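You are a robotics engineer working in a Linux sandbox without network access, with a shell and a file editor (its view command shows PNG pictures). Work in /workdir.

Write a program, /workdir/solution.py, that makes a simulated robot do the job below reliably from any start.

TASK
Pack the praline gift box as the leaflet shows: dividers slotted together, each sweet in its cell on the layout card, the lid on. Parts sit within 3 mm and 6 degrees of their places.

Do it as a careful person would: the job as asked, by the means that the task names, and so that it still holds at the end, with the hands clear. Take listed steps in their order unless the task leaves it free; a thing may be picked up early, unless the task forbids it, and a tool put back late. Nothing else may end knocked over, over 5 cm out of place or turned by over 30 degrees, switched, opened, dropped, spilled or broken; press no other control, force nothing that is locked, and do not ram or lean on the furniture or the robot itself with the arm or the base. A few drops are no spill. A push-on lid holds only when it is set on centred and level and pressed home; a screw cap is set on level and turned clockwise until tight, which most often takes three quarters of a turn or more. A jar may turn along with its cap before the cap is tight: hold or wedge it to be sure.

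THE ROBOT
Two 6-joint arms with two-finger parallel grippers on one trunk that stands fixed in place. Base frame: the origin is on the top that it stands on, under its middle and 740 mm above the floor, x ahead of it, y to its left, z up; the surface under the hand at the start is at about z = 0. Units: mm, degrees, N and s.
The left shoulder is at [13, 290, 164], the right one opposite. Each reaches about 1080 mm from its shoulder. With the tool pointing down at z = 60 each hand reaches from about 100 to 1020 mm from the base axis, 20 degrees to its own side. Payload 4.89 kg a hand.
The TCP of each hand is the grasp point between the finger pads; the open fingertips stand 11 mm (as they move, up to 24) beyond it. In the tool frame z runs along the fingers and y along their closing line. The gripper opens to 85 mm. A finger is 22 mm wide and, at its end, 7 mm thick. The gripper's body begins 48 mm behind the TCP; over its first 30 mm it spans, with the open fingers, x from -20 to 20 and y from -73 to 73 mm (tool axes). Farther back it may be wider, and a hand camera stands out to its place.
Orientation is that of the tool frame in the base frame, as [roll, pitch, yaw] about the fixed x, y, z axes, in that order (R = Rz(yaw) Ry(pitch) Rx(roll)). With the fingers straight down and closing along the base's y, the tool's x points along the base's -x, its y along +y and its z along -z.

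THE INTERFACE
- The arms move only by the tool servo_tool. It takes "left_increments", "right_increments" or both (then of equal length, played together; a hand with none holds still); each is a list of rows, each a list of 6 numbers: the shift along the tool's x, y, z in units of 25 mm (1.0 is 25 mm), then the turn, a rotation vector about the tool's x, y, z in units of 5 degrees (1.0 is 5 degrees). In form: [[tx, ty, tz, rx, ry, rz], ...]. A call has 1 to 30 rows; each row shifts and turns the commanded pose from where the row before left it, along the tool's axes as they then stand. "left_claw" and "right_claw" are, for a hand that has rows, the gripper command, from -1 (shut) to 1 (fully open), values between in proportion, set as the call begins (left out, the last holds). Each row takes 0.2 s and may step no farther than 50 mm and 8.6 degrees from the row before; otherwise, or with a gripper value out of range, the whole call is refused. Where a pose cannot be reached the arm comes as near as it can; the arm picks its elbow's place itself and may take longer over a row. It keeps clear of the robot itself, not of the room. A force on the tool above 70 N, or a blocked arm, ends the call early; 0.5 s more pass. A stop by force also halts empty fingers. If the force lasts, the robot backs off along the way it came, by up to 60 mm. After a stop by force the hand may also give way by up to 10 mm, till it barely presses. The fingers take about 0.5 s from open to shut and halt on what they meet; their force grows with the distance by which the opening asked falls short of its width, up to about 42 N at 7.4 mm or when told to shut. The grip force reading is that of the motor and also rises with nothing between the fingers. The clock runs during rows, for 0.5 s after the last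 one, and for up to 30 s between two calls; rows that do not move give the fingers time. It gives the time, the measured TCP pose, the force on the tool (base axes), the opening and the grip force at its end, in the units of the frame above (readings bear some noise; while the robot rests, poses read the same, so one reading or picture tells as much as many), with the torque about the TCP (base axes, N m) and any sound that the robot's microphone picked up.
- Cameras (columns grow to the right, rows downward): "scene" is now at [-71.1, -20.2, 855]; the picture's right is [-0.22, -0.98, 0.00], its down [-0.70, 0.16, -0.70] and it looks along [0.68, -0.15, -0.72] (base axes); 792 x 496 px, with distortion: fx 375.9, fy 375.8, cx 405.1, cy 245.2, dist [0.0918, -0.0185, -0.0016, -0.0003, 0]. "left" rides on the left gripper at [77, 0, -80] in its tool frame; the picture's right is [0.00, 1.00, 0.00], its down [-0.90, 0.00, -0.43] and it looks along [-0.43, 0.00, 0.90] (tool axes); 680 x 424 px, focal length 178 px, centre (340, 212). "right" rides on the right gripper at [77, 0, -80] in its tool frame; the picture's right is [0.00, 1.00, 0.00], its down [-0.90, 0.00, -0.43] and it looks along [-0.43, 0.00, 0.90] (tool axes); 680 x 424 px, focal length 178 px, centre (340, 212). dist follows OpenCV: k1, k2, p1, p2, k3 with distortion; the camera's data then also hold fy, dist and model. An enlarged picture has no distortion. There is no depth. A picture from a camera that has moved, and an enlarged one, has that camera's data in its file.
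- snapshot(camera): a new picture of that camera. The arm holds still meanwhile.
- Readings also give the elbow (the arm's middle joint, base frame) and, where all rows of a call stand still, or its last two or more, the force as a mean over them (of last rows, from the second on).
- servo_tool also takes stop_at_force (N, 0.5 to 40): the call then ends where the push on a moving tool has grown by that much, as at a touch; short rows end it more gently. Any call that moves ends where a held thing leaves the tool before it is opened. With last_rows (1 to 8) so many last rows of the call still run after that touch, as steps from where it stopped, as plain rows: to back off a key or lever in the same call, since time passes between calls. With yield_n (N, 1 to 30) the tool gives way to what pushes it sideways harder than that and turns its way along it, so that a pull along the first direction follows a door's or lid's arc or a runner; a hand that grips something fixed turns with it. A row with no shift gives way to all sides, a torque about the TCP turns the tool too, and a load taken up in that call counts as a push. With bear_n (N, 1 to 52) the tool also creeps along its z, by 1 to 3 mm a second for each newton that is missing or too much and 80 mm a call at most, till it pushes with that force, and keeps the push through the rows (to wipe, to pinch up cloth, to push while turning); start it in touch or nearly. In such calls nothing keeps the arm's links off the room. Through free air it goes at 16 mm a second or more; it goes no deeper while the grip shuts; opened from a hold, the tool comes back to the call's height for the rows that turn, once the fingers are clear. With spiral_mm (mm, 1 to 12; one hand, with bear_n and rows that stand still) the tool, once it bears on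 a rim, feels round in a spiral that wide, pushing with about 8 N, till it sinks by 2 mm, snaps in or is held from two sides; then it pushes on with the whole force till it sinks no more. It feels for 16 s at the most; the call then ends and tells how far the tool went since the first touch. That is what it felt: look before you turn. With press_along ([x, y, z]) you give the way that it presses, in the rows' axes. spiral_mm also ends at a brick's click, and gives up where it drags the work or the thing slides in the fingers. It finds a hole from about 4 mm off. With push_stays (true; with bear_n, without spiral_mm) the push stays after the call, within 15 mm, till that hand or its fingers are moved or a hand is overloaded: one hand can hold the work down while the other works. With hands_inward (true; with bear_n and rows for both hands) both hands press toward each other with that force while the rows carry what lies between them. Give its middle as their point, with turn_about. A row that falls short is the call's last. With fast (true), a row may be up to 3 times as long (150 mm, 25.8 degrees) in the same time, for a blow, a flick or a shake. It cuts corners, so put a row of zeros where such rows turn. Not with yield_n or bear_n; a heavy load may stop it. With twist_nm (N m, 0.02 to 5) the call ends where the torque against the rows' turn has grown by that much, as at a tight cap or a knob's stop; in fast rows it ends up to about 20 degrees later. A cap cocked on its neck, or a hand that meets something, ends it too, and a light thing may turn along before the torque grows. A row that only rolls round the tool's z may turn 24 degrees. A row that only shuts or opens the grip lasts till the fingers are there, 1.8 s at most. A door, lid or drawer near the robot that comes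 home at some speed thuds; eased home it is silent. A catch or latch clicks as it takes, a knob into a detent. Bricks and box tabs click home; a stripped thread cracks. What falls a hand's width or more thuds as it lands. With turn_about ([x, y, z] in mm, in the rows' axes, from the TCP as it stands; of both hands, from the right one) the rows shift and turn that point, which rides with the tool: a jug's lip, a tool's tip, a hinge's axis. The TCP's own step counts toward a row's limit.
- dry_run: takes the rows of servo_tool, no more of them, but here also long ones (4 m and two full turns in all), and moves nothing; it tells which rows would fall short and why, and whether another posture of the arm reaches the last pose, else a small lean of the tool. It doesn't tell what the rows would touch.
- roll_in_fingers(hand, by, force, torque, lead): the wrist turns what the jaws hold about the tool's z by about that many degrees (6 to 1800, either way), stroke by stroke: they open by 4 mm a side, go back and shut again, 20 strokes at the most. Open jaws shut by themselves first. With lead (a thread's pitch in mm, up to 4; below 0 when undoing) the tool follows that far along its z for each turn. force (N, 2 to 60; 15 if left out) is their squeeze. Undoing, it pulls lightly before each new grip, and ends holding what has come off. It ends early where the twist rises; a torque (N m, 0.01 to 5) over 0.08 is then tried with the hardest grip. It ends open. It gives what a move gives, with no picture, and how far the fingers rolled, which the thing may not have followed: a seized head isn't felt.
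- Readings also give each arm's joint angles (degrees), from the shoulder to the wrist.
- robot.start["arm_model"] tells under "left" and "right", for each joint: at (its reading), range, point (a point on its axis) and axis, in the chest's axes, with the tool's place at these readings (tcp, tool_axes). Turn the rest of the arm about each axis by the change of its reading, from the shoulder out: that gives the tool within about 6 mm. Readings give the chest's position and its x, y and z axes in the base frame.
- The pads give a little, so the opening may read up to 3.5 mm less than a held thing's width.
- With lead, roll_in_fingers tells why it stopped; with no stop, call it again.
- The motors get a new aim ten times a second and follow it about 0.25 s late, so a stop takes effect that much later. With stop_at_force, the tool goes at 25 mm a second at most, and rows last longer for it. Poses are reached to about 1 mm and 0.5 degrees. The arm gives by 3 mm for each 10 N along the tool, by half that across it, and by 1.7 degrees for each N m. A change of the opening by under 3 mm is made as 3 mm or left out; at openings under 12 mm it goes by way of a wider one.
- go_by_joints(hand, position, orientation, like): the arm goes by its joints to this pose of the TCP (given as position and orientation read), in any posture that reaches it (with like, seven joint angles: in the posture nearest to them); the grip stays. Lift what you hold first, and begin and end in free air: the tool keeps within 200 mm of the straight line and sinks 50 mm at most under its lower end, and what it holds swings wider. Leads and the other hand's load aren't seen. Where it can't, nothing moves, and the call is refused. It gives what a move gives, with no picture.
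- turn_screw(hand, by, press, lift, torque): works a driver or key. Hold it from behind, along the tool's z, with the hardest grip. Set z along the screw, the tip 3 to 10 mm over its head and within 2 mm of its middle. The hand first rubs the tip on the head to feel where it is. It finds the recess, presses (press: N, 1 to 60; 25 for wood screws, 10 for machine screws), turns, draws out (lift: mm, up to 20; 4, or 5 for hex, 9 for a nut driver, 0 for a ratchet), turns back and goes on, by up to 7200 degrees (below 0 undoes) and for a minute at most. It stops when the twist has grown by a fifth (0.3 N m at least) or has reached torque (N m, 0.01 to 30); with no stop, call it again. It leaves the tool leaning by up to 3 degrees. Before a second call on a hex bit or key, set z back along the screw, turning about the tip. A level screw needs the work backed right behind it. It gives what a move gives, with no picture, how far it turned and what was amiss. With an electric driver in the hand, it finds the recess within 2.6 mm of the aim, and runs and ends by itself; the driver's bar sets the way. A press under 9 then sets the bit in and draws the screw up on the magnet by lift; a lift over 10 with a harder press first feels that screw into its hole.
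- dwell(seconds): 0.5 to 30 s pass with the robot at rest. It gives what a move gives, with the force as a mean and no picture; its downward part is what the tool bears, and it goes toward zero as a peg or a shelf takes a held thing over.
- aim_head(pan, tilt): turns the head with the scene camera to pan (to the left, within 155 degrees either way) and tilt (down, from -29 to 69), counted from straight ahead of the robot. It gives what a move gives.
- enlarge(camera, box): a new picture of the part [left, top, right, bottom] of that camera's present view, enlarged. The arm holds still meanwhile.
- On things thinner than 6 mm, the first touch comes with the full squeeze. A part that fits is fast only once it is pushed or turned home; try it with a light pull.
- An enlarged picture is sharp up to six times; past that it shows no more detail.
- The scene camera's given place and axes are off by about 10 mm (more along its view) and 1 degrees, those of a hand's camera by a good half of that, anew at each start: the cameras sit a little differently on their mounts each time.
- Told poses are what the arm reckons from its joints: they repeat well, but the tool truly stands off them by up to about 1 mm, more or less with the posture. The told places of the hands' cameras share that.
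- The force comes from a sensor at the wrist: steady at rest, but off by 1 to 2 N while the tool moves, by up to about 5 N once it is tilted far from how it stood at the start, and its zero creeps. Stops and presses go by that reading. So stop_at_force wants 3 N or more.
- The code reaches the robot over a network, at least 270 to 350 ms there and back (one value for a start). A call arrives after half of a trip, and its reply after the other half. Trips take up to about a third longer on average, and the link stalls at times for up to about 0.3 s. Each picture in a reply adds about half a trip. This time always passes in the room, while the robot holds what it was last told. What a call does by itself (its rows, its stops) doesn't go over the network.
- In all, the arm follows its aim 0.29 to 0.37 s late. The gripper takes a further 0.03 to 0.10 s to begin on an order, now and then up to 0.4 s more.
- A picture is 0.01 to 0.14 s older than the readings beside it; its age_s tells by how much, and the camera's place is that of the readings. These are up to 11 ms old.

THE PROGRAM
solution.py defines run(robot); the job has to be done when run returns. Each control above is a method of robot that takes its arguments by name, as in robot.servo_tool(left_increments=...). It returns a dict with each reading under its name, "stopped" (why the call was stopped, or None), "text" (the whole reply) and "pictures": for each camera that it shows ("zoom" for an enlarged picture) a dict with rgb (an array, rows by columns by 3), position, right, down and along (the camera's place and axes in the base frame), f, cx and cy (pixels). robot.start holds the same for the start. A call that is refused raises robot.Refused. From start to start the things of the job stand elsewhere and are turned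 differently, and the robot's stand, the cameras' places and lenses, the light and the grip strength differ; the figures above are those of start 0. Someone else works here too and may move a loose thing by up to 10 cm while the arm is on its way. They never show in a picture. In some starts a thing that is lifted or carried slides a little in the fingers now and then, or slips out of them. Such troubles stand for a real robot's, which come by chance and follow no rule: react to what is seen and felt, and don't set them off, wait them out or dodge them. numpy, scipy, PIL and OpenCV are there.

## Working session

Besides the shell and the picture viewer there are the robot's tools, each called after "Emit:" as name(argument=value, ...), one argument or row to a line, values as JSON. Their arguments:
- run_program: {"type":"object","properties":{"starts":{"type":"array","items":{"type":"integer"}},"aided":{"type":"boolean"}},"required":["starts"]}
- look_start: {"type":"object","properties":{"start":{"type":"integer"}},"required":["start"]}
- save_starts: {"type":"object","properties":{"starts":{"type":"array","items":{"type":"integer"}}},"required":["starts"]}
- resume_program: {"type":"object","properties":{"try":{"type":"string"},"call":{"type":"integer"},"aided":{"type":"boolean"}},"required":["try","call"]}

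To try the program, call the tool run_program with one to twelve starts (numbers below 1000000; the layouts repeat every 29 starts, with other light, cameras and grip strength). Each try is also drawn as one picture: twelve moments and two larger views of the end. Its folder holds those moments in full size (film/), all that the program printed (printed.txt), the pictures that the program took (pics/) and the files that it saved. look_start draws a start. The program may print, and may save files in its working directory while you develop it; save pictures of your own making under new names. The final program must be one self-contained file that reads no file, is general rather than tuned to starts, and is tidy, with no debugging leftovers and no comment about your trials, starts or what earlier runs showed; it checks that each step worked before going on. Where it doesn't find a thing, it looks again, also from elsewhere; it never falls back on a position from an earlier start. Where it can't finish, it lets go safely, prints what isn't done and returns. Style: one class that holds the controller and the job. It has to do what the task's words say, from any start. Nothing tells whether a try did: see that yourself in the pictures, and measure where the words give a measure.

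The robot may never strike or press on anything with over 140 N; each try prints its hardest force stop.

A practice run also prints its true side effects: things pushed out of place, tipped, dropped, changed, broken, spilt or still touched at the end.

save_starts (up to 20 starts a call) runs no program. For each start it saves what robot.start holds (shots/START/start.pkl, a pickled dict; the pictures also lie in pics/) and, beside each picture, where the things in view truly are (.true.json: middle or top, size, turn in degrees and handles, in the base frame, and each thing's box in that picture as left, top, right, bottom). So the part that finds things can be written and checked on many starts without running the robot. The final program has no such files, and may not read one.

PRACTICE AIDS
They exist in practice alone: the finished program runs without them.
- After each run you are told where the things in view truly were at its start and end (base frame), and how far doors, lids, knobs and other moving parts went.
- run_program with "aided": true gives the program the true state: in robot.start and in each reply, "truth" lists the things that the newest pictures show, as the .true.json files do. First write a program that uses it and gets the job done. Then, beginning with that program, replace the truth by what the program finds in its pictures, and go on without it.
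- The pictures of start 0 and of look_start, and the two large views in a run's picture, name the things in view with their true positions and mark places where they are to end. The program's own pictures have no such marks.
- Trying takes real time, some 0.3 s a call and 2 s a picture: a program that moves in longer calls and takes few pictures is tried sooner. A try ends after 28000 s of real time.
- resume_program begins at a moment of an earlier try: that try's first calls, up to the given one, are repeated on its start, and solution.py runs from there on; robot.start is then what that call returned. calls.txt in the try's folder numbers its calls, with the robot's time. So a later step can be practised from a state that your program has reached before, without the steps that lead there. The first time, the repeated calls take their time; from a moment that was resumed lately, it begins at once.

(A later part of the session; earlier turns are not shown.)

```bash
cd /workdir; sed -n 1,520p src/d_job.py
```

```text
# ---------------------------------------------------------------- the job

ROW_UNITS = np.array([25, 25, 25, 5, 5, 5])
ROOM = 25               # what the arm should keep from everything
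LEAST_ROOM = 6          # and what it must
ABOVE_ALL = 300         # a height that clears the leaflet and the card wherever they stand
LOOKOUT = 400
SWEET_SQUEEZE = 4.2     # how far under a sweet's width the fingers are asked to shut
FIRM_PUSH = 13
EDGE_GRIP = 16          # the opening asked for to hold a divider by its long edges
CELL_GAP = 25           # the widest opening with which the fingers fit into a cell
UPRIGHT = 12            # up to this slant a thing counts as standing
TRIES = 16
UNCALIBRATED = (28, 28, 14, 3)      # how far off in x, y, z and yaw the box may seem before calibration


class Trouble(Exception):
    """A step that didn't work."""


class Packer:
    """Finds the parts, packs them in the leaflet's order and checks each step."""

    def __init__(self, robot):
        self.robot, self.state = robot, robot.start
        self.hand = self.aim = self.held = None
        self.mount = np.eye(4)      # from the camera's told pose to its true one
        self.bias = np.eye(4)       # from the tool's pose as it reads to the pose that goes with the camera's
        self.table, self.asked_gap = 0, FULL_GAP
        self.idle_arm = np.zeros((0, 3))
        self.random = np.random.default_rng(0)
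        self.mat, self.board, self.rack = the_mat(), the_board(), the_rack()
        self.box, self.lid = the_box(), the_lid()
        self.leaflet, self.card, self.bar, self.pralines = the_leaflet(), the_card(), the_bar(), the_pralines()
        self.dividers = [divider(True, flat(0, y, FLOOR)) for y in GUIDES]
        self.dividers += [divider(False, flat(x, SHORT_MIDDLE, FLOOR, 90)) for x in CROSSINGS]
        self.bar.place = flat(0, BAR_ROW, FLOOR)
        self.to_pack = [*self.dividers, *self.pralines, self.bar, self.lid]
        self.packed = []

    # ------------------------------------------------------------ what is known

    def known(self, *but):
        things = [self.mat, self.board, self.rack, self.box, self.leaflet, self.card, *self.to_pack]
        return [thing for thing in things if thing.pose is not None and thing not in but]

    def boxed(self, thing):
        return (abs(apply(inv(self.box.pose), thing.pose[:3, 3])[:2]) < 60).all()

    def contents(self, thing):
        """What lies in the thing, which is nothing unless it is the box."""
        loose = [other for other in self.known(self.held, self.lid) if other in self.to_pack]
        return [other for other in loose if thing is self.box and self.boxed(other)]

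    def bodies(self, *but):
        return [(thing.looks, self.pose() @ thing.in_hand if thing is self.held else thing.pose)
                for thing in self.known(*but)]

    def points(self, things):
        return np.vstack([np.zeros((0, 3))] + [apply(thing.pose, thing.body) for thing in things])

    def obstacles(self, *but):
        """Points on the other arm, and on the things that stand high enough to meet this one."""
        tall = [thing for thing in self.known(self.held, *but) if self.points([thing])[:, 2].max() > 45]
        return np.vstack([self.points(tall), self.idle_arm])

    def everything(self, *but):
        """Points on all that a hand may meet when it leans close over the table."""
        return np.vstack([self.points(self.known(*but)), self.idle_arm])

    def relief_without(self, thing, centre, reach):
        return relief(self.bodies(thing), centre, reach, self.table)

    def goal(self, thing):
        """The thing's place in the box, the way round that takes the least turning."""
        place = self.box.pose @ thing.place
        turned = yaw_of(thing.pose) - yaw_of(place)
        return place @ flat(0, 0, 0, turned - (wrap(turned, thing.symmetry) if thing.symmetry else 0))

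    # ------------------------------------------------------------ moving

    def use(self, hand):
        self.hand = hand
        self.aim = self.pose()

    def reading(self, name):
        return self.state[f'{self.hand}_{name}']

    def pose(self):
        rotation = Rotation.from_euler('xyz', self.reading('orientation'), degrees=True)
        return frame(self.reading('position'), rotation.as_matrix()) @ self.bias

    def follow(self, poses, gap=None, **options):
        """Leads the tool through the poses, and tells why it stopped short if it did."""
        rows = [(offset(a, b) / ROW_UNITS).tolist() for a, b in zip([self.aim, *poses], poses)]
        if gap is not None:
            self.asked_gap = gap
            options[f'{self.hand}_claw'] = float(np.clip(2 * gap / FULL_GAP - 1, -1, 1))
        for first in range(0, len(rows), 30):
            batch = rows[first:first + 30]
            self.state = self.robot.servo_tool(**{f'{self.hand}_increments': batch}, **options)
            reached = poses[first + len(batch) - 1]
            error = offset(reached, self.pose())
            if self.state['stopped'] or abs(error).max() > 6:
                self.aim = self.pose()
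                return self.state['stopped'] or 'the arm fell short'
            self.aim = reached @ twist(0.4 * error)
        return None

    def move(self, poses, **options):
        stopped = self.follow(poses, **options)
        if stopped:
            raise Trouble(stopped)

    def go(self, goal, pace=40, **options):
        self.move(sweep(self.hand, self.aim, goal, pace), **options)

    def rise(self, height, pace=20):
        self.go(raised(self.aim, height), pace)

    def withdraw(self, height=30, pace=10):
        """Draws the hand up from the work; after a press it may come less far than asked."""
        self.follow(sweep(self.hand, self.aim, raised(self.aim, height), pace))

    def lower(self, depth, pace, force=5):
        """Goes straight down by the depth, or until the tool touches; tells how far it came."""
        start = self.pose()[2, 3]
        self.follow(sweep(self.hand, self.aim, raised(self.aim, -depth), pace), stop_at_force=force)
        return start - self.pose()[2, 3]

    def grip(self, gap):
        self.follow([self.aim] * 3, gap)

    def settle(self, goal, tolerance):
        """Brings the tool to the goal more closely than one move does, by coming back to it until it is there."""
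        self.go(goal, 15)
        for attempt in range(40):
            if (abs(offset(goal, self.pose())) < np.array(tolerance) * (1 + attempt / 40)).all():
                return
            aside = raised(goal, 6) @ twist(self.random.uniform(-1, 1, 6) * [4, 4, 1, 1.5, 1.5, 1.5])
            self.move([aside, aside, goal])

    def underside(self, pose):
        """The height of the lowest point of the fingers and of what they hold."""
        lowest = apply(pose @ self.held.in_hand, self.held.body)[:, 2].min() if self.held else np.inf
        return min(lowest, fingertips(pose))

    def headroom(self, poses):
        """The height that the fingers and what they hold need, to pass over everything along the poses."""
        if self.leaflet.pose is None or self.card.pose is None:
            return ABOVE_ALL
        width = 15 + max(self.reading('finger_gap') / 2 + 20, self.held.radius + 10 if self.held else 0)
        tips = np.array(poses)[:, :2] @ [0, 0, FINGERTIP, 1]
        points = self.points(self.known(self.held))
        return points[KDTree(tips).query(points[:, :2])[0] < width, 2].max(initial=20) + 14

    def way_to(self, goal):
        """The lowest way to the goal on which the arm stays clear, and the room that it leaves."""
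        obstacles, best = self.obstacles(), None
        wanted = min(ROOM, *clearance(self.hand, [self.aim, goal], obstacles)) - 3
        least = self.headroom([self.aim, *sweep(self.hand, self.aim, goal, 15)])
        for extra in (0, 40, 90, 150, 240):
            ends = [raised(pose, max(0, least + extra - self.underside(pose))) for pose in (self.aim, goal)]
            stops = [self.aim, *ends, goal]
            poses = [pose for start, end in zip(stops, stops[1:]) if abs(offset(start, end)).max() > 0.01
                     for pose in sweep(self.hand, start, end, 25 if self.held else 45)] or [goal]
            way = Bag(poses=poses, room=clearance(self.hand, poses, obstacles).min())
            if best is None or way.room > best.room:
                best = way
            if way.room >= wanted:
                break
        return best

    def travel(self, goal, gap=None):
        way = self.way_to(goal)
        if way.room < 0:
            raise Trouble('the arm has no clear way')
        self.move(way.poses, gap=gap)

    # ------------------------------------------------------------ looking

    def picture(self, points, margin):
        """A picture from the hand camera, enlarged to the points and a margin round them."""
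        whole = view_of(self.robot.start['pictures'][self.hand])
        corners = points + margin * np.array(list(product((-1, 1), (-1, 1), (0,))))[:, None]
        pixels = project(whole, corners, self.pose() @ CAMERA @ self.mount)
        low, high = pixels.min((0, 1)).clip(0, whole.size), pixels.max((0, 1)).clip(0, whole.size)
        half = np.maximum(high - low, whole.size / 6) / 2
        middle = ((low + high) / 2).clip(half, whole.size - half)
        box = np.r_[middle - half, middle + half].astype(int).tolist()
        return self.robot.enlarge(camera=self.hand, box=box)['pictures']['zoom']

    def look(self, points, margin=10):
        """A view of the points; from here on the tool's pose is counted from where the camera was."""
        view = view_of(self.picture(points, margin), self.mount)
        change = inv(self.pose()) @ view.told @ inv(CAMERA)
        self.bias, self.aim = self.bias @ change, self.aim @ change
        view.fingers = [(gripper(self.reading('finger_gap')), self.pose())]
        return view

    def stand_over(self, point, distance, yaw=None, tilt=0, gap=None):
        """Brings the camera to this distance from the point, as near to the given yaw and tilt as is clear."""
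        yaw = yaw_of(self.aim) if yaw is None else yaw
        eye = (CAMERA @ self.mount)[:3, 3]
        options = np.array(list(product(range(-180, 180, 15), range(-50, 51, 10), (1, 0.85))))
        poses = np.array([flat(*point, yaw + spin) @ POINT_DOWN @ frame(rotation=turn([0, lean, 0]))
                          @ frame(-eye - share * distance * UP) for spin, lean, share in options])
        room = clearance(self.hand, poses, self.obstacles())
        costs = abs(options - [0, tilt, 1]) @ [0.2, 1.5, 100] + 5 * (ROOM - room).clip(0)
        for k in np.argsort(costs)[:200]:
            if room[k] > LEAST_ROOM and self.underside(poses[k]) >= self.headroom([poses[k]]):
                way = self.way_to(poses[k])
                if way.room > 0:
                    return self.move(way.poses, gap=gap)
        raise Trouble('there is no clear place to look from')

    # ------------------------------------------------------------ finding and measuring

    def candidates(self, view, thing, centre, reach, count):
        centre = np.r_[centre[:2], self.table + thing.foot]
        if thing is self.box:
            return search_rim(view, thing, centre, reach, self.bodies(thing, *self.contents(thing)))
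        rivals = self.known(thing, self.mat, self.board, self.rack, self.box) if thing in self.to_pack else ()
        return search(view, thing, centre, reach, self.points(rivals), self.bodies(thing), count)

    def recognise(self, view, thing, centre):
        """Notes the thing's pose if the view shows it close to the centre; the box keeps its way round."""
        found = self.candidates(view, thing, centre, 4 * thing.step, 3)[0]
        if found.sure:
            turned = yaw_of(thing.pose) - yaw_of(found.pose) if thing is self.box and thing.pose is not None else 0
            self.shift(thing, found.pose @ flat(0, 0, 0, 180 * round(turned / 180)))
            thing.seen_in = view if thing in (self.card, self.leaflet) else None
        return found.sure

    def spot(self, view, thing, centre, reach):
        """Searches the view for the thing, and checks the likeliest places in enlarged pictures."""
        return any(self.recognise(self.look(apply(found.pose, thing.body), 20), thing, found.pose[:3, 3])
                   for found in self.candidates(view, thing, centre, reach, 8)[:3] if found.likeness > thing.sure - 0.2)

    def find(self, things, centre, reach, distance):
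        """Searches for the things round the centre, from one standpoint after another."""
        missing = list(things)
        facing = yaw_of(self.box.pose if self.box.pose is not None else self.mat.pose) - 90
        for x, y, spin in ((0, 0, 0), (0, 0, 180), (0, 1, 0), (0, -1, 0), (0, 1, 180), (0, -1, 180),
                           (1, 0, 90), (-1, 0, -90), (0, 2.5, 30), (0, -2.5, -30)):
            point = apply(flat(*centre[:2], 0, facing), np.array([x, y, 0]) * min(reach, 200))
            try:
                self.stand_over(point, distance, facing + spin, gap=None if self.held else FULL_GAP)
            except Trouble:
                continue
            view = self.look(point[None], reach + 30)
            missing = [thing for thing in missing if not self.spot(view, thing, point, reach)]
            if not missing:
                return
        raise Trouble('could not find the ' + ', the '.join(thing.name for thing in missing))

    def measure(self, thing, views, reach=12):
        """Fits the thing's pose, within reach of where it was, to the views, and tells whether they bear it out.

        One view tells its place; two also tell its height, the slant of all but a sweet, and it from its twins.
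        """
        moves, spans = [X, Y] + [YAW] * (thing.period > 1), reach and spans_of(thing, reach)
        if len(views) > 1:
            moves += [Z] if thing.soft else [PITCH, Z, ROLL]
        method, twins = (triangulate, thing.twins) if len(views) > 1 else (fit, thing.twins[:1])
        result = best_borne_out(method(views, thing.parts, thing.pose @ twin, np.array(moves), spans,
                                       self.bodies(thing), thing.ground) for twin in twins)
        seen = result.support > (BORNE_OUT if reach else 0.3)
        if seen:
            self.shift(thing, result.pose)
        return seen

    def shift(self, thing, pose):
        """Notes a thing's new pose; what is in the box goes along with it."""
        for content in self.contents(thing):
            content.pose = pose @ inv(thing.pose) @ content.pose
        thing.pose = pose

    def inspect(self, thing, spin=0):
        """Views of the thing: one from straight above, or one from either side of it."""
        views = []
        yaw = yaw_of(self.aim) + wrap(yaw_of(thing.pose) - yaw_of(self.aim), thing.period)
        for aside in thing.standpoints:
            self.stand_over(apply(flat(*thing.pose[:3, 3], yaw), (0, aside, thing.height / 2)),
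                            160 + 0.7 * thing.radius, yaw + spin, gap=None if self.held else 50)
            views.append(self.look(self.points([self.box if self.boxed(thing) else thing]), 20))
        return views

    def tour(self, point, reach):
        """Views of what lies within reach of the point, from as many of four sides as are clear."""
        views, yaw = [], yaw_of(self.aim)
        for spin, aside in ((0, -110), (0, 110), (90, 110), (90, -110)):
            try:
                self.stand_over(apply(flat(*point, yaw + spin), (0, aside, 0)), 170, yaw + spin, gap=FULL_GAP)
            except Trouble:
                continue
            views.append(self.look(point[None], reach))
        return views

    def find_fallen(self, thing):
        """Searches for a thing that may lie anyhow, round where it was last and then farther out."""
        last, others = np.r_[apply(thing.pose, thing.patches.middle)[:2], self.table + 10], self.bodies(thing)
        height = self.relief_without(thing, last, 400)
        toward_box = bearing(self.box.pose[:3, 3] - last)
        for distance, heading in [(0, 0), *product([190], (0, 60, -60, 120, -120, 180))]:
            point = apply(flat(*last, toward_box + heading), (distance, 0, 0))
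            for reach, margin in ((120, 0), (12, thing.radius)):
                views = self.tour(point, reach + margin)
                found = search_anyhow(views, thing, point, reach, others, height) if len(views) > 1 else None
                if not found or found.likeness < 0.08:
                    break
                point = apply(found.pose, thing.patches.middle)
            else:
                found = way_round(views, thing, found.pose, others, height)
                if found.support > 0.4:
                    thing.pose = level(found.pose) if thing.soft and slant(found.pose) < 6 else found.pose
                    return views
        return None

    def locate(self, thing):
        """Measures the thing, and searches for it if it is no longer where it was."""
        if thing.fallen:
            views = self.find_fallen(thing)
            if views is None:
                self.find([thing], self.box.pose[:3, 3], 420, 380)
                thing.fallen = False
            elif slant(thing.pose) > 6 or not self.boxed(thing):
                return views
        for attempt in range(4):
            views = self.inspect(thing, 60 * attempt)
            if thing in self.contents(self.box) and not self.measure(self.box, views[:1], 3):
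                self.locate(self.box)
                continue
            seen = attempt or self.boxed(thing) or any(self.recognise(view, thing, thing.pose[:3, 3]) for view in views)
            if seen and self.measure(thing, views):
                return views
            self.find([thing], thing.pose[:3, 3], 130, 300)
        raise Trouble(f'could not measure the {thing.name}')

    def locate_neighbours(self, thing):
        """Measures the loose things that lay near enough to this one to have been moved up against it."""
        for other in self.left_to_pack():
            if other is not thing and norm((other.pose - thing.pose)[:2, 3]) < 120 + other.radius:
                self.locate(other)

    def face(self, thing, views, yaws, spans=None):
        """Turns a thing's pose by that one of the yaws at which the views show its key parts best."""
        supports = np.zeros(len(yaws))
        for (k, yaw), view in product(enumerate(yaws), views):
            pose = thing.pose @ flat(0, 0, 0, yaw)
            if spans:
                pose = fit([view], thing.parts, pose, np.array([X, Y, Z, YAW]), spans, (), thing.ground).pose
            supports[k] += fit([view], thing.key, pose, np.array([X, Y]), None, [(thing.parts, pose)], GOLD).support
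        thing.pose = thing.pose @ flat(0, 0, 0, yaws[supports.argmax()])
        return supports / len(views)

    def find_mat(self):
        """Searches all cameras' pictures for the mat, with the hands high up at one lookout after another."""
        for hand in SIDES:
            self.use(hand)
            self.rise(max(LOOKOUT - self.underside(self.aim), 0), 45)
        for x, y in ((520, 330), (420, 520), (560, 140), (300, 300)):
            found = []
            for hand, side in SIDES.items():
                self.use(hand)
                self.travel(hold(x, -side * y, LOOKOUT, 180), FULL_GAP)
            for camera in (*SIDES, 'scene'):
                view = view_of(self.robot.snapshot(camera=camera)['pictures'][camera])
                found += search(view, self.mat, np.array([550., 0, 0]), 700)
            best = max(found, key=lambda candidate: candidate.likeness)
            if best.likeness > self.mat.sure:
                self.mat.pose = best.pose
                return
        raise Trouble('could not find the mat')

    def choose_hand(self):
        """The hand on the mat's side does the job, and the other waits out of its way."""
        worker, idle = sorted(SIDES, key=lambda hand: norm(shoulder(hand) - self.mat.pose[:3, 3]))
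        self.use(idle)
        self.travel(hold(420, -560 * SIDES[idle], LOOKOUT, 180))
        self.idle_arm = upper_arm(idle, self.pose())
        self.use(worker)

    def calibrate(self):
        """Finds how the hand camera truly sits, and which way round the box stands, from views all round it."""
        box, views = self.box, []
        ahead = bearing(box.pose[:3, 3] - shoulder(self.hand))
        for aside, spin, tilt, distance in ((0, 90, 0, 200), (90, 180, 0, 190), (-90, 180, 0, 190),
                                            (0, 180, 20, 260), (0, 270, 0, 190), (0, 215, -20, 200)):
            self.stand_over(apply(box.pose, (aside, 0, 10)), distance, ahead + spin, tilt, FULL_GAP)
            views.append(self.look(self.points([box]), 16))
        self.face(box, views[:1], (0, 90, 180, 270), UNCALIBRATED)
        for spans in (UNCALIBRATED, (2, 2)):
            outlines = []
            for view in views:
                view.pose = view.told @ self.mount
                rough = fit([view], box.parts, box.pose, np.array([X, Y, Z, YAW]), spans, (), box.ground)
                outlines += fit([view], box.parts, rough.pose, np.eye(6), None, (), box.ground).outlines
            weights = np.concatenate([edges.weight for edges in outlines])
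            for scale in (20, 2, 0.4):
                x = solve(lambda x: np.concatenate([
                    misfit(edges, box.pose @ twist(x[6:]), edges.view.told @ self.mount @ twist(x[:6]))
                    for edges in outlines]), weights, 12, scale)
                self.mount, box.pose = self.mount @ twist(x[:6]), box.pose @ twist(x[6:])
        for view in views:
            view.pose = view.told @ self.mount
        box.pose = level(box.pose)
        self.table = box.pose[2, 3] - MAT_TOP
        guides_seen = self.face(box, views, (0, 180)).max() > 0.7
        return guides_seen and all(self.measure(box, [view], 0) for view in views[::-1])

    def views_of_card(self):
        """The view in which the card was found, and then one after another from in front of it."""
        yield self.card.seen_in
        for (aside, distance), spin in product(((0, 400), (-130, 400), (130, 400), (0, 300)), (-90, 90)):
            try:
                self.stand_over(apply(self.card.pose, (aside, -140, 0)), distance, yaw_of(self.card.pose) - 90 + spin)
            except Trouble:
                continue
            yield self.look(self.points([self.card]))

    def read_card(self):
        """Gives each praline the cell in which the card shows its colour, and sorts them row by row."""
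        spots = apply(self.card.pose @ SHEET, np.array(DISCS)[:, None] + list(product((-6, 0, 6), (-6, 0, 6), (0,))))
        printed = shades([LAYOUT[praline.name] for praline in self.pralines])
        seen = np.full(printed.shape, 9.)       # like no colour, until a view shows the disc
        for view in self.views_of_card():
            shown = [in_sight(view, disc, self.bodies(self.card)).all() for disc in spots]
            seen[shown] = np.median(sample(view.shades, project(view, spots)), axis=1)[shown]
            costs = norm((seen - seen.mean(0))[:, None] - (printed - printed.mean(0)), axis=2)
            discs, order = linear_sum_assignment(costs)
            if costs[discs, order].max() < 0.45:
                break
        else:
            raise Trouble('could not read the layout card')
        self.pralines = [self.pralines[k] for k in order]
        for praline, cell in zip(self.pralines, CELLS):
            praline.place = flat(*cell, FLOOR)
        self.to_pack = [*self.dividers, *self.pralines, self.bar, self.lid]

    def measure_surfaces(self):
        """Measures the mat, the rack and the board, which lies under the sweets and in line with the mat."""
        sweets = self.points([*self.pralines, self.bar])
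        self.board.pose = flat(*np.mean([sweets.min(0), sweets.max(0)], 0)[:2], self.table, yaw_of(self.mat.pose))
        for surface in (self.board, self.mat, self.rack):
            for spin in (-90, 90, 0):
                self.stand_over(surface.pose[:3, 3], 300, yaw_of(self.box.pose) + spin)
                if self.measure(surface, [self.look(self.points([surface]), 50)], 45):
                    break

    def survey(self):
        self.find_mat()
        self.choose_hand()
        self.find([self.box], self.mat.pose[:3, 3], 110, 420)
        view = self.look(self.points([self.box]), 25)
        self.measure(self.box, [view])
        self.face(self.box, [view], (0, 90, 180, 270), UNCALIBRATED)
        middle = self.box.pose[:3, 3]
        self.find([self.card, self.leaflet], middle, 600, 420)
        for _ in range(3):
            if self.calibrate():
                break
            self.mount = np.eye(4)
            self.find([self.box], middle, 130, 300)
        else:
            raise Trouble('could not calibrate the hand camera')
        self.mat.pose[2, 3] = self.table
        for thing in (self.card, self.leaflet):
            thing.seen_in.pose = thing.seen_in.told @ self.mount
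            if not self.recognise(thing.seen_in, thing, thing.pose[:3, 3]):
                self.find([thing], middle, 560, 380)
        self.find([self.mat, self.rack, self.lid], middle, 560, 380)
        brightest = self.pralines[:3]
        self.find(brightest, middle, 340, 380)
        among_sweets = np.median([praline.pose[:3, 3] for praline in brightest], axis=0)
        self.read_card()
        for praline in brightest:
            praline.pose = None
        self.find([*self.pralines, self.bar], among_sweets, 150, 280)
        self.measure_surfaces()
        self.find(self.dividers, self.rack.pose[:3, 3], 90, 240)

    # ------------------------------------------------------------ picking and placing

    def opening(self, thing):
        return thing.width + (12 if thing.soft else 18)

    def best_grip(self, thing):
        """The tool's pose in the thing's frame that leaves most room at both ends, for the arm and the fingers."""
        options, grips = grips_of(thing)
        poses = np.array([raised(end, lift) @ grips for end in (thing.pose, self.goal(thing)) for lift in (0, 45)])
        room = np.min([clearance(self.hand, each, self.obstacles(thing)) for each in poses], axis=0)
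        height = self.relief_without(thing, thing.pose[:3, 3], 100)
        free = sum(sunk(fingers(self.opening(thing), margin, thing.width), poses[0], height).max(1) < 0
                   for margin in (0, 2, 4, 6))
        worth = (np.minimum(room, ROOM) + 5 * free - 0.02 * abs(posture(self.hand, poses[0]).roll)
                 - abs(options) @ [0.15, 0, 0, 0.4] - 100 * (room < LEAST_ROOM) - 100 * (free == 0))
        best = worth.argmax()
        return Bag(pose=grips[best], room=room[best], clear=free[best] > 0 and room[best] >= LEAST_ROOM)

    def slides(self):
        """Ways to slide the lid by a spot near its rim, each with the pose in which the lid trails after it."""
        lid, others = self.lid, self.points(self.known(self.lid))
        others = others[others[:, 2] < lid.height]

        def overlap(pose):
            return (LID_HALF - abs(apply(inv(pose), others)[:, :2])).min(1).max()

        spots = [np.r_[(LID_HALF - 11) * side, LID_TOP] for side in product((-1, 0, 1), repeat=2)]
        spots.sort(key=lambda spot: norm(apply(lid.pose, spot) - shoulder(self.hand)))
        allowed = max(overlap(lid.pose), 0) + 2
        for spot, heading in product(spots[:3], range(0, 360, 15)):
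            pose, start, step = lid.pose, apply(lid.pose, spot), turn([0, 0, heading]) @ [15, 0, 0]
            for end in start + np.arange(1, 10)[:, None] * step:
                swing = np.degrees(np.cross(pose[:3, :3] @ spot, step)[2] / LID_TRAIL ** 2)
                pose = flat(*end, yaw_of(pose) + swing) @ frame(-spot)
                if overlap(pose) > allowed:
                    break
```

```bash
cd /workdir; sed -n 520,975p src/d_job.py
```

```text
                    break
                yield Bag(start=start, end=end, pose=pose)

    def plan_slide(self):
        """The tool's first and last pose for the slide that brings the lid's bow best within reach."""
        obstacles, grips = self.obstacles(self.lid), grips_of(self.lid)[1]
        slides, best = list(self.slides()), Bag(worth=-np.inf)
        for slide in slides:
            room = clearance(self.hand, slide.pose @ grips[::2], obstacles).max()
            slide.worth = min(room, ROOM + 10) - 0.05 * norm(slide.end - slide.start)
        for slide in sorted(slides, key=lambda slide: -slide.worth)[:60]:
            outward = bearing(slide.start - shoulder(self.hand))
            tools = np.array([press(outward + spin, lean) for spin in range(-40, 41, 10) for lean in range(20, 51, 5)])
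            room = np.min([clearance(self.hand, frame(point) @ tools, obstacles)
                           for point in np.linspace(slide.start, slide.end, 4)], axis=0)
            slide.worth += 3 * min(room.max() - 2 * LEAST_ROOM, 0)
            if room.max() > 0 and slide.worth > best.worth:
                best, tool = slide, tools[room.argmax()]
        if best.worth == -np.inf:
            raise Trouble('the lid is out of reach')
        return frame(best.start) @ tool, frame(best.end) @ tool, best.pose

    def draw_in_lid(self):
        """Slides a lid that lies out of reach towards the arm, with the shut fingertips pressed on its top."""
        first, last, pose = self.plan_slide()
        self.travel(raised(first, 25), 0)
        if not self.measure(self.lid, [self.look(self.points([self.lid]))], 0):
            raise Trouble('the lid has moved')
        self.drag(first, last, 4)
        self.lid.pose = pose

    def drag(self, first, last, force):
        """Sets the shut fingertips down at the first pose, and draws them to the last while they press."""
        self.go(raised(first, 7), 10)
        self.lower(11, 1, 3)
        way = sweep(self.hand, self.aim, frame((last - first)[:3, 3]) @ self.aim, 5)
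        self.follow([self.aim] * 3 + way, bear_n=force, press_along=(-self.aim[2, :3]).tolist())
        self.aim = self.pose()
        self.withdraw()

    def holding(self, thing):
        halted = self.reading('finger_gap') > max(self.asked_gap + 0.5, 0.6 * thing.width)
        return halted and self.reading('grip_force') > 2.5

    def reach_for(self, thing, grip, opening):
        """Brings the open fingers down round the thing, to the grip's pose in its frame."""
        over = self.points([thing])[:, 2].max() + 18 - fingertips(thing.pose @ grip)
        self.travel(raised(thing.pose @ grip, over), opening)
        view = self.look(self.points([thing]))
        if slant(thing.pose) < UPRIGHT and not self.measure(thing, [view], 0):
            raise Trouble(f'the {thing.name} has moved')
        self.settle(raised(thing.pose @ grip, over - 12), (1, 0.4, 1, 9, 9, 0.5))
        depth = self.pose()[2, 3] - (thing.pose @ grip)[2, 3]
        if self.lower(depth, 3) < depth - 2:
            self.withdraw()
            self.locate_neighbours(thing)
            raise Trouble(f'the fingers met something over the {thing.name}')

    def squeeze(self, thing, width):
        self.grip(width - SWEET_SQUEEZE if thing.soft else 0)

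    def lift(self, thing, in_hand):
        if not self.holding(thing):
            raise Trouble(f'the fingers missed the {thing.name}')
        thing.in_hand, self.held = in_hand, thing
        self.rise(12, 4)

    def pick(self, thing, views):
        if thing.key and not thing.fallen and self.face(thing, views, (0, 180)).max() < 0.2:
            raise Trouble(f'could not see the notches of the {thing.name}')
        grip = self.best_grip(thing)
        if not grip.clear:
            raise Trouble(f'the {thing.name} is out of reach')
        self.reach_for(thing, grip.pose, self.opening(thing))
        self.squeeze(thing, thing.width)
        self.lift(thing, inv(grip.pose @ twist(offset(thing.pose @ grip.pose, self.pose()) * (X + Z + PITCH))))

    def measure_held(self, view):
        """Notes how the held thing now sits in the fingers."""
        thing, tool = self.held, self.pose()
        if not self.holding(thing):
            raise Trouble(f'the {thing.name} slipped out')
        moves, spans = (np.eye(6), (5, 1.5)) if thing is self.lid else (Y[None], None)
        result = fit([view], moved(thing.in_hand, thing.parts), tool, moves, spans, self.bodies(thing), CREAM)
        if result.support > BORNE_OUT:
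            thing.in_hand = inv(tool) @ result.pose @ thing.in_hand

    def align(self, thing, height):
        """Brings the held thing to the height over its place, until a picture shows it there."""
        leeway = np.array([0.7, 0.7, 1.5, 9, 9, 9] if thing.soft else [0.5, 0.4, 1.5, 9, 9, 0.3])
        for attempt in range(8):
            view = self.look(self.points([self.box]))
            if thing is not self.lid and not self.measure(self.box, [view], 3):
                return False
            self.measure_held(view)
            tool = raised(self.goal(thing), height) @ inv(thing.in_hand)
            if (abs(offset(tool, self.pose())) < leeway * (1 + attempt / 8)).all():
                break
            self.settle(tool, 0.8 * leeway)
        return True

    def set_down(self, thing, goal, drop=0):
        """Lowers the held thing to the goal, or to the drop height over it, and lets go if it came that far."""
        depth = (self.pose() @ thing.in_hand - goal)[2, 3] - drop
        left = depth - self.lower(depth + (0 if drop else 3), 1, 6)
        if thing in self.dividers and 2 < left < 9:
            left -= self.lower(left + 3, 1, FIRM_PUSH)
        if left > 3:
            self.withdraw(depth - left, 4)
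            if thing in self.dividers and left > 17:
                raise Trouble(f'the {thing.name} has slid in the fingers')
            return False
        thing.pose, thing.fallen = goal, False
        self.release(thing.width + (5 if thing.soft else 13))
        return True

    def release(self, gap):
        self.held = None
        self.grip(gap)
        self.withdraw()

    def check_box_beside_lid(self, height):
        """Measures the box with the held lid drawn aside, as it hides the box once it is over it."""
        tool = raised(self.goal(self.lid), height) @ inv(self.lid.in_hand)
        self.travel(frame(-45 * unit(tool[:3, 0] * [1, 1, 0])) @ tool)
        if not self.measure(self.box, [self.look(self.points([self.box]))], 3):
            self.locate(self.box)

    def place(self, thing):
        entry = 23 if thing in self.dividers else 29
        for _ in range(3):
            if thing is self.lid:
                self.check_box_beside_lid(entry + 10)
            tool = self.goal(thing) @ inv(thing.in_hand)
            self.travel(raised(tool, entry))
            drop = self.box.pose[2, 3] + DIVIDER_TOP + 1 - fingertips(tool) if thing.soft else 0
            if not self.align(thing, entry):
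                self.locate(self.box)
            elif self.set_down(thing, self.goal(thing), drop):
                return
        raise Trouble(f'the {thing.name} did not go all the way down')

    def in_place(self, thing):
        """Whether the thing is in its place, as far as pictures resolve the turn and the height of a small sweet."""
        error = offset(self.goal(thing), thing.pose)
        turned, high = abs(error[5]) - np.degrees(0.6 / thing.radius), abs(error[2]) - 1.5 * thing.soft
        return norm(error[:2]) < 2.5 and high < 3 and (turned < 5 or thing.domed) and slant(thing.pose) < 4

    # ------------------------------------------------------------ setting up what has fallen

    def plan_rescue(self, thing):
        """The grip on a thing that lies anyhow from which it can be stood nearest to upright, if there is any."""
        middle, obstacles, plans = apply(thing.pose, thing.patches.middle), self.everything(thing), []
        height = self.relief_without(thing, middle, 130)
        shifts = (0, -0.3, 0.3, -0.6, 0.6, -0.85, 0.85) if thing.radius > 20 else (0,)
        for axis, width in closing_axes(thing):
            closing = thing.pose[:3, :3] @ axis
            if abs(closing[2]) > 0.7:
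                continue
            tilt = turn(np.degrees(np.arcsin(closing[2])) * unit(np.cross(UP, closing)))
            squared = about(middle, tilt[None])[0] @ thing.pose        # as the pads will turn it
            spread = max(np.ptp(apply(thing.pose, thing.core) @ unit(closing * [1, 1, 0])), width)
            for shift, lean, spare in product(shifts, range(LEANS[0], LEANS[1] + 1, 5), (12, 4)):
                tool = hold(0, 0, 0, bearing(closing) - 90, lean)
                tool[:3, 3] = middle + shift * thing.radius * squared[:3, 0] - (FINGERTIP - 3) * tool[:3, 2]
                tool = raised(tool, max(sunk(fingers(spread + spare, 0, width), tool[None], height).max() + 0.7, 0))
                in_hand = inv(tool) @ squared
                sure = bite(thing, in_hand, 1.5)
                if sure.share > 0 and sure.narrowing < min(3.5, width):
                    rank = min([stance.rank for stance in stances(thing, in_hand)], default=np.inf)
                    worth = 10 * np.log(sure.share) + 0.5 * spare - 15 * abs(shift) - 0.1 * abs(lean) - 100 * rank
                    plans.append(Bag(tool=tool, in_hand=in_hand, opening=spread + spare, width=width, worth=worth))
        return self.best_plan(plans, obstacles)

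    def best_plan(self, plans, obstacles):
        """The plan of most worth among those whose tool pose the arm can take."""
        plans = [plan for plan in plans if plan.worth > -np.inf]
        rooms = clearance(self.hand, [plan.tool for plan in plans], obstacles) if plans else []
        for plan, room in zip(plans, rooms):
            plan.worth += min(room, ROOM) if room > LEAST_ROOM else -np.inf
        for plan in sorted(plans, key=lambda plan: -plan.worth)[:30]:
            if plan.worth > -np.inf and self.way_to(plan.tool).room > 0:
                return plan
        return None

    def take_by_edges(self, thing):
        """Takes a divider that lies flat by its long edges, or first pushes it to where the fingers reach under them.

        The fingertips keep off the ground, as they would otherwise wedge on the divider. Where they can't reach
        under it, the grip is unsure, and every third try is left to the rake.
        """
        height, plans = self.relief_without(thing, thing.pose[:3, 3], 300), []
        liking_for_depth = self.random.uniform(30, 70)
        for along, aside, yaw in product(np.linspace(-1, 1, 17) * thing.radius, (0, -1.2, 1.2), (0, 180)):
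            tool = edge_grip(thing, along, aside, yaw)
            depth = min(-sunk(fingers(CELL_GAP, 0, thing.height), tool[None], height).max(), 4)
            deep, balanced = depth > 0.8, abs(along) < PAD_HALF_WIDTH - 2
            if depth > -0.8:
                worth = liking_for_depth * deep + 50 * balanced - 0.2 * abs(along) - 8 * abs(aside)
                plans.append(Bag(tool=raised(tool, 0.6 - depth), deep=deep, balanced=balanced,
                                 worth=worth - 0.01 * abs(offset(self.aim, tool)[5])))
        plan = self.best_plan(plans, self.everything(thing))
        if not (plan and plan.deep and plan.balanced) and self.push_along(thing, height, 1.2):
            return True
        if not plan:
            return self.push_along(thing, height, -0.7)
        if not plan.deep and thing.tries % 3 == 0:
            return False
        self.reach_for(thing, inv(thing.pose) @ plan.tool, CELL_GAP)
        self.grip(EDGE_GRIP)
        self.lift(thing, inv(plan.tool) @ thing.pose)
        if plan.balanced:
            self.topple(thing)
        return True

    def plan_push(self, thing, height, depth):
        """The shortest push along a flat divider after which the fingers reach this deep under its middle.

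        Its rear end has to stay on what it lies on, so that it can tip over an edge but not fall off.
        """
        middle, across, plans = apply(thing.pose, thing.patches.middle), thing.pose[:3, 2], []
        spine, obstacles = thing.core[abs(thing.core[:, 2] - thing.height / 2) < 7], self.everything(thing)
        for ahead, aside, yaw in product((thing.pose[:3, 0], -thing.pose[:3, 0]), (0, -5, 5), (0, 180)):
            rear = middle - thing.radius * ahead
            tool = hold(*(rear - (PAD_HALF_WIDTH + 5) * ahead + aside * across - 0.3 * UP), bearing(ahead) + yaw)
            shifts = np.array([frame(far * unit(ahead * [1, 1, 0])) for far in range(5, 180, 5)])
            blocked = np.maximum(sunk(spine, shifts @ raised(thing.pose, 0.8), height).max(1),
                                 sunk(fingers(0), shifts @ tool, height).max(1)) > 0
            borne = sunk(rear + 10 * ahead + np.outer((-8, 8), across), shifts, height).min(1) > -2
            depths = -sunk(fingers(CELL_GAP, 3), shifts @ edge_grip(thing), height).max(1)
            for k in np.flatnonzero((depths > depth) & borne & ~np.maximum.accumulate(blocked))[:1]:
                stroke = shifts[k, :3, 3] + 5 * ahead * [1, 1, 0]
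                if clearance(self.hand, [frame(stroke) @ tool], obstacles)[0] > LEAST_ROOM:
                    worth = -2 * k - 4 * abs(aside) - 0.01 * abs(offset(self.aim, tool)[5])
                    plans.append(Bag(tool=tool, stroke=stroke, pose=shifts[k] @ thing.pose, worth=worth))
        return self.best_plan(plans, obstacles)

    def push_along(self, thing, height, depth):
        """Pushes a flat divider by its end with the shut fingers, if there is a push that helps."""
        plan = self.plan_push(thing, height, depth)
        if plan:
            self.travel(raised(plan.tool, 20), 0)
            self.look(self.points([thing]))
            self.go(raised(plan.tool, 8), 10)
            if self.lower(self.pose()[2, 3] - plan.tool[2, 3], 2, 3) > 6:
                self.follow(sweep(self.hand, self.aim, frame(plan.stroke) @ self.aim, 5), stop_at_force=5)
                thing.pose = plan.pose
            self.withdraw()
        return plan

    def topple(self, thing):
        """Points the hand upward and opens it a little, so that the divider falls flat on the lower finger."""
        outward, plans = bearing(self.aim[:3, 3] - shoulder(self.hand)), []
        for far, z, spin, roll in product((0, 100, 200, 300), range(260, 500, 60), range(-60, 61, 20), (90, 270)):
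            tool = (flat(*self.aim[:2, 3], z, outward) @ flat(far, 0, 0, spin)
                    @ frame(rotation=turn([0, 75, 0])) @ flat(0, 0, 0, roll))
            if (tool @ thing.in_hand)[2, 2] > 0:
                plans.append(Bag(tool=tool, worth=-0.05 * (far + z + abs(spin))))
        plan = self.best_plan(plans, self.obstacles())
        if not plan or not self.holding(thing):
            raise Trouble(f'could not turn the {thing.name} up')
        self.travel(plan.tool)
        self.follow([self.aim] * 5, CELL_GAP - 1)
        self.grip(0)
        fall = turn(90 * np.cross(UP, thing.in_hand[:3, 2]))
        thing.in_hand = frame((thing.in_hand[0, 3], 0, FINGERTIP - 0.5), fall @ thing.in_hand[:3, :3])

    def take_from_cell(self, thing):
        """Centres a praline in its cell by a pinch over the dividers, and then takes it as deep as the fingers fit."""
        local = inv(self.box.pose) @ thing.pose
        middle = apply(local, thing.patches.middle)
        cell = min(CELLS, key=lambda cell: norm(middle[:2] - cell))
        if thing not in self.pralines or abs(middle[:2] - cell).max() > 10 or middle[2] > DIVIDER_TOP:
            return None
        plans = []
        for yaw in range(0, 360, 90):
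            tool = hold(*cell, DIVIDER_TOP + 0.7, yaw)
            worth = abs((middle[:2] - cell) @ tool[:2, 1]) - 30 * abs(local[:3, 2] @ tool[:3, 1])
            plans.append(Bag(tool=self.box.pose @ tool, worth=worth))
        plan = self.best_plan(plans, self.obstacles())
        if plan:
            self.reach_for(thing, inv(thing.pose) @ plan.tool, 44)
            astray = (plan.tool[:3, 3] - apply(thing.pose, thing.patches.middle)) @ plan.tool[:3, 1]
            thing.pose = frame(astray * plan.tool[:3, 1]) @ thing.pose
            in_hand = inv(self.pose()) @ thing.pose
            self.squeeze(thing, pinched_width(thing, in_hand, thing.width))
            if not self.holding(thing):
                self.grip(CELL_GAP)
                self.lower(5, 1, 3)
                in_hand = inv(self.pose()) @ thing.pose
                self.squeeze(thing, min(pinched_width(thing, in_hand, thing.width), CELL_GAP))
            self.lift(thing, in_hand)
        return plan

    def way_out(self, thing, height):
        """The shift that brings a thing onto the most even ground without its running into anything."""
        points, best = apply(thing.pose, thing.core[:300]), Bag(cost=np.inf)
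        points[:, 2] = np.maximum(points[:, 2], height(points)) + 2.5
        for heading in yaw_of(self.box.pose) + np.arange(0, 360, 30):
            shifts = np.array([frame(turn([0, 0, heading]) @ [far, 0, 0]) for far in range(6, 46, 3)])
            blocked = np.maximum.accumulate((sunk(points, shifts, height) > 0).mean(1) > 0.01)
            ground = sunk(widened(points * [1, 1, 0], 14), shifts, height)
            uneven = (abs(ground - np.median(ground, axis=1)[:, None]) > 1.5).mean(1)
            lengthwise = abs(unit(shifts[0, :3, 3]) @ thing.pose[:3, 0]) * (thing.radius > 20)
            costs = uneven + blocked + 0.1 * (lengthwise + self.random.random()) + 0.001 * np.arange(len(shifts))
            if costs.min() < best.cost:
                best = Bag(cost=costs.min(), shift=shifts[costs.argmin(), :3, 3])
        return best.shift

    def rake(self, thing):
        """Draws a thing that the fingers can't get round towards the open; it follows their shut tips half way."""
        middle, points = apply(thing.pose, thing.patches.middle), apply(thing.pose, thing.core[:300])
        height, plans = self.relief_without(thing, middle, 150), []
        shift = self.way_out(thing, height)
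        for spot, yaw in product(points[:100], yaw_of(thing.pose) + np.arange(0, 360, 90)):
            under = norm(points[:, :2] - spot[:2], axis=1) < 6
            tool, strokes = hold(*spot[:2], points[under, 2].max(), yaw), np.linspace(0, min(2, 36 / norm(shift)), 7)
            clear = sunk(fingers(0), np.array([frame(k * shift) @ tool for k in strokes]), height).max(1) < 0
            stroke = strokes[np.cumprod(clear).sum() - 1] * shift
            if clear[:3].all():
                worth = norm(stroke) - norm((spot + stroke / 4 - middle)[:2]) - 0.01 * abs(offset(self.aim, tool)[5])
                plans.append(Bag(tool=tool, stroke=stroke, worth=worth))
        plan = self.best_plan(plans, self.obstacles())
        if not plan:
            raise Trouble(f'could not get at the {thing.name}')
        self.travel(raised(plan.tool, 12), 0)
        self.look(self.points([thing]))
        self.drag(plan.tool, frame(plan.stroke) @ plan.tool, 6 if thing.soft else 9)
        thing.pose = frame(plan.stroke / 2) @ thing.pose

    def set_up(self, thing):
        """Brings a thing that lies anyhow or is hemmed in one step nearer to standing upright in the open."""
        thing.fallen = True
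        if not thing.soft and abs(thing.pose[2, 1]) > 0.7:
            plan = self.take_by_edges(thing)
        elif plan := self.plan_rescue(thing):
            self.reach_for(thing, inv(thing.pose) @ plan.tool, plan.opening)
            self.squeeze(thing, pinched_width(thing, plan.in_hand, plan.width))
            self.lift(thing, plan.in_hand)
        else:
            plan = self.take_from_cell(thing)
        if plan:
            self.let_go()
        else:
            self.rake(thing)

    def free_spots(self, thing, standing, margin):
        """Poses on the mat, the board and the rack that leave this margin round the standing thing, nearest first."""
        height = self.relief_without(thing, self.box.pose[:3, 3], 400)
        foot, grid = apply(standing, thing.core[:80]) * [1, 1, 0], range(-105, 106, 15)
        spots = np.array([base.pose @ flat(x, y, base.height, yaw) for base in (self.mat, self.board, self.rack)
                          for x, y, yaw in product(grid, grid, range(0, 360, 30))])
        spots = spots[abs(sunk(foot, spots, height)).max(1) < 0.8]
        spots = spots[sunk(widened(foot, margin), spots, height).max(1, initial=0) < 0.8]
        return spots[np.argsort(norm((spots - self.aim)[:, :2, 3], axis=1))[:1000]]

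    def resting_place(self, thing):
        """The tool's pose that stands the held thing on a free spot nearby, where it can be taken again."""
        obstacles = self.everything(thing)
        for stance, margin in product(stances(thing, thing.in_hand), (26, 16, 4)):
            standing = stance.tool @ thing.in_hand
            spots = self.free_spots(thing, standing, margin)
            if thing.soft and slant(standing) > 45:
                next_grips = [hold(0, 0, 2, bearing(standing[:, 2]) + 180 * (lean > 0), lean) for lean in (-30, 60)]
            else:
                next_grips = [hold(0, 0, thing.grips[0][1], yaw) for yaw in (0, 180)]
            if len(spots):
                rooms = np.max([clearance(self.hand, spots @ grip, obstacles) for grip in next_grips], axis=0)
                plans = [Bag(tool=raised(tool, 6), worth=min(room, ROOM) - norm(offset(self.aim, tool)) / 12)
                         for tool, room in zip(spots @ stance.tool, rooms) if room > LEAST_ROOM]
                if plan := self.best_plan(plans, obstacles):
                    return plan.tool
        return None

    def let_go(self):
        """Puts down what the hand still holds, and draws the hand up. A divider is pressed square as it lands."""
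        thing = self.held
        if thing is None:
            return self.release(self.reading('finger_gap') + 10)
        tool = self.resting_place(thing) if self.holding(thing) else None
        if tool is not None:
            self.follow(self.way_to(raised(tool, 6)).poses)
        if self.holding(thing):
            self.lower(self.underside(self.aim) - self.table + 3, 1, FIRM_PUSH if thing in self.dividers else 4)
        thing.pose, thing.fallen = self.pose() @ thing.in_hand, thing is not self.lid
        if not self.holding(thing):
            thing.pose = flat(*thing.pose[:2, 3], self.table + thing.foot, yaw_of(thing.pose))
        self.release(self.reading('finger_gap') + (12 if thing.soft else 26))

    # ------------------------------------------------------------ packing

    def left_to_pack(self):
        return [thing for thing in self.to_pack if thing not in self.packed]

    def confirm(self, thing):
        """Measures the thing, and counts it as packed if it is in its place."""
        views = self.locate(thing)
        if self.in_place(thing):
            self.packed.append(thing)
        return views

    def ready_for_lid(self):
        """Looks over all that is packed, and more closely at whatever seems out of place."""
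        views = self.locate(self.box)
        for thing in list(self.packed):
            if not (self.measure(thing, views, 3) and self.in_place(thing)):
                self.packed.remove(thing)
                self.confirm(thing)
        return self.left_to_pack() == [self.lid]

    def advance(self, thing):
        """Takes the next step that brings a thing to its place."""
        searched, views = thing.fallen, self.confirm(thing)
        if thing in self.packed:
            return
        grip = self.best_grip(thing)
        if thing is not self.lid and self.boxed(thing) and not searched:
            thing.fallen = True             # it gets a look from all sides before the fingers reach into the box
        elif thing is not self.lid and not (grip.clear and slant(thing.pose) < UPRIGHT):
            self.set_up(thing)
        elif thing is self.lid and grip.room < 1.5 * LEAST_ROOM:
            self.draw_in_lid()
        elif thing is self.lid and norm(offset(self.box.pose, thing.pose)[:2]) < LID_HALF.sum():
            self.pick(thing, views)         # it sits askew, and may have shifted what is under it
            self.let_go()
        elif thing is not self.lid or self.ready_for_lid():
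            self.pick(thing, views)
            self.place(thing)

    def work_on(self, thing):
        thing.tries += 1
        if thing.tries > TRIES:
            raise Trouble(f'the {thing.name} would not go into its place')
        try:
            self.advance(thing)
        except (Trouble, self.robot.Refused) as trouble:
            print(f'Trying again: {trouble}.')
            thing.fallen = thing is not self.lid
            self.let_go()

    def run(self):
        try:
            self.survey()
            while self.left_to_pack():
                self.work_on(self.left_to_pack()[0])
            self.rise(80)
            print('The box is packed and its lid is on.')
        except (Trouble, self.robot.Refused) as trouble:
            print(f'Gave up: {trouble}. Not packed: {", ".join(thing.name for thing in self.left_to_pack())}.')
        finally:
            if self.held:
                self.let_go()


def run(robot):
    Packer(robot).run()
```

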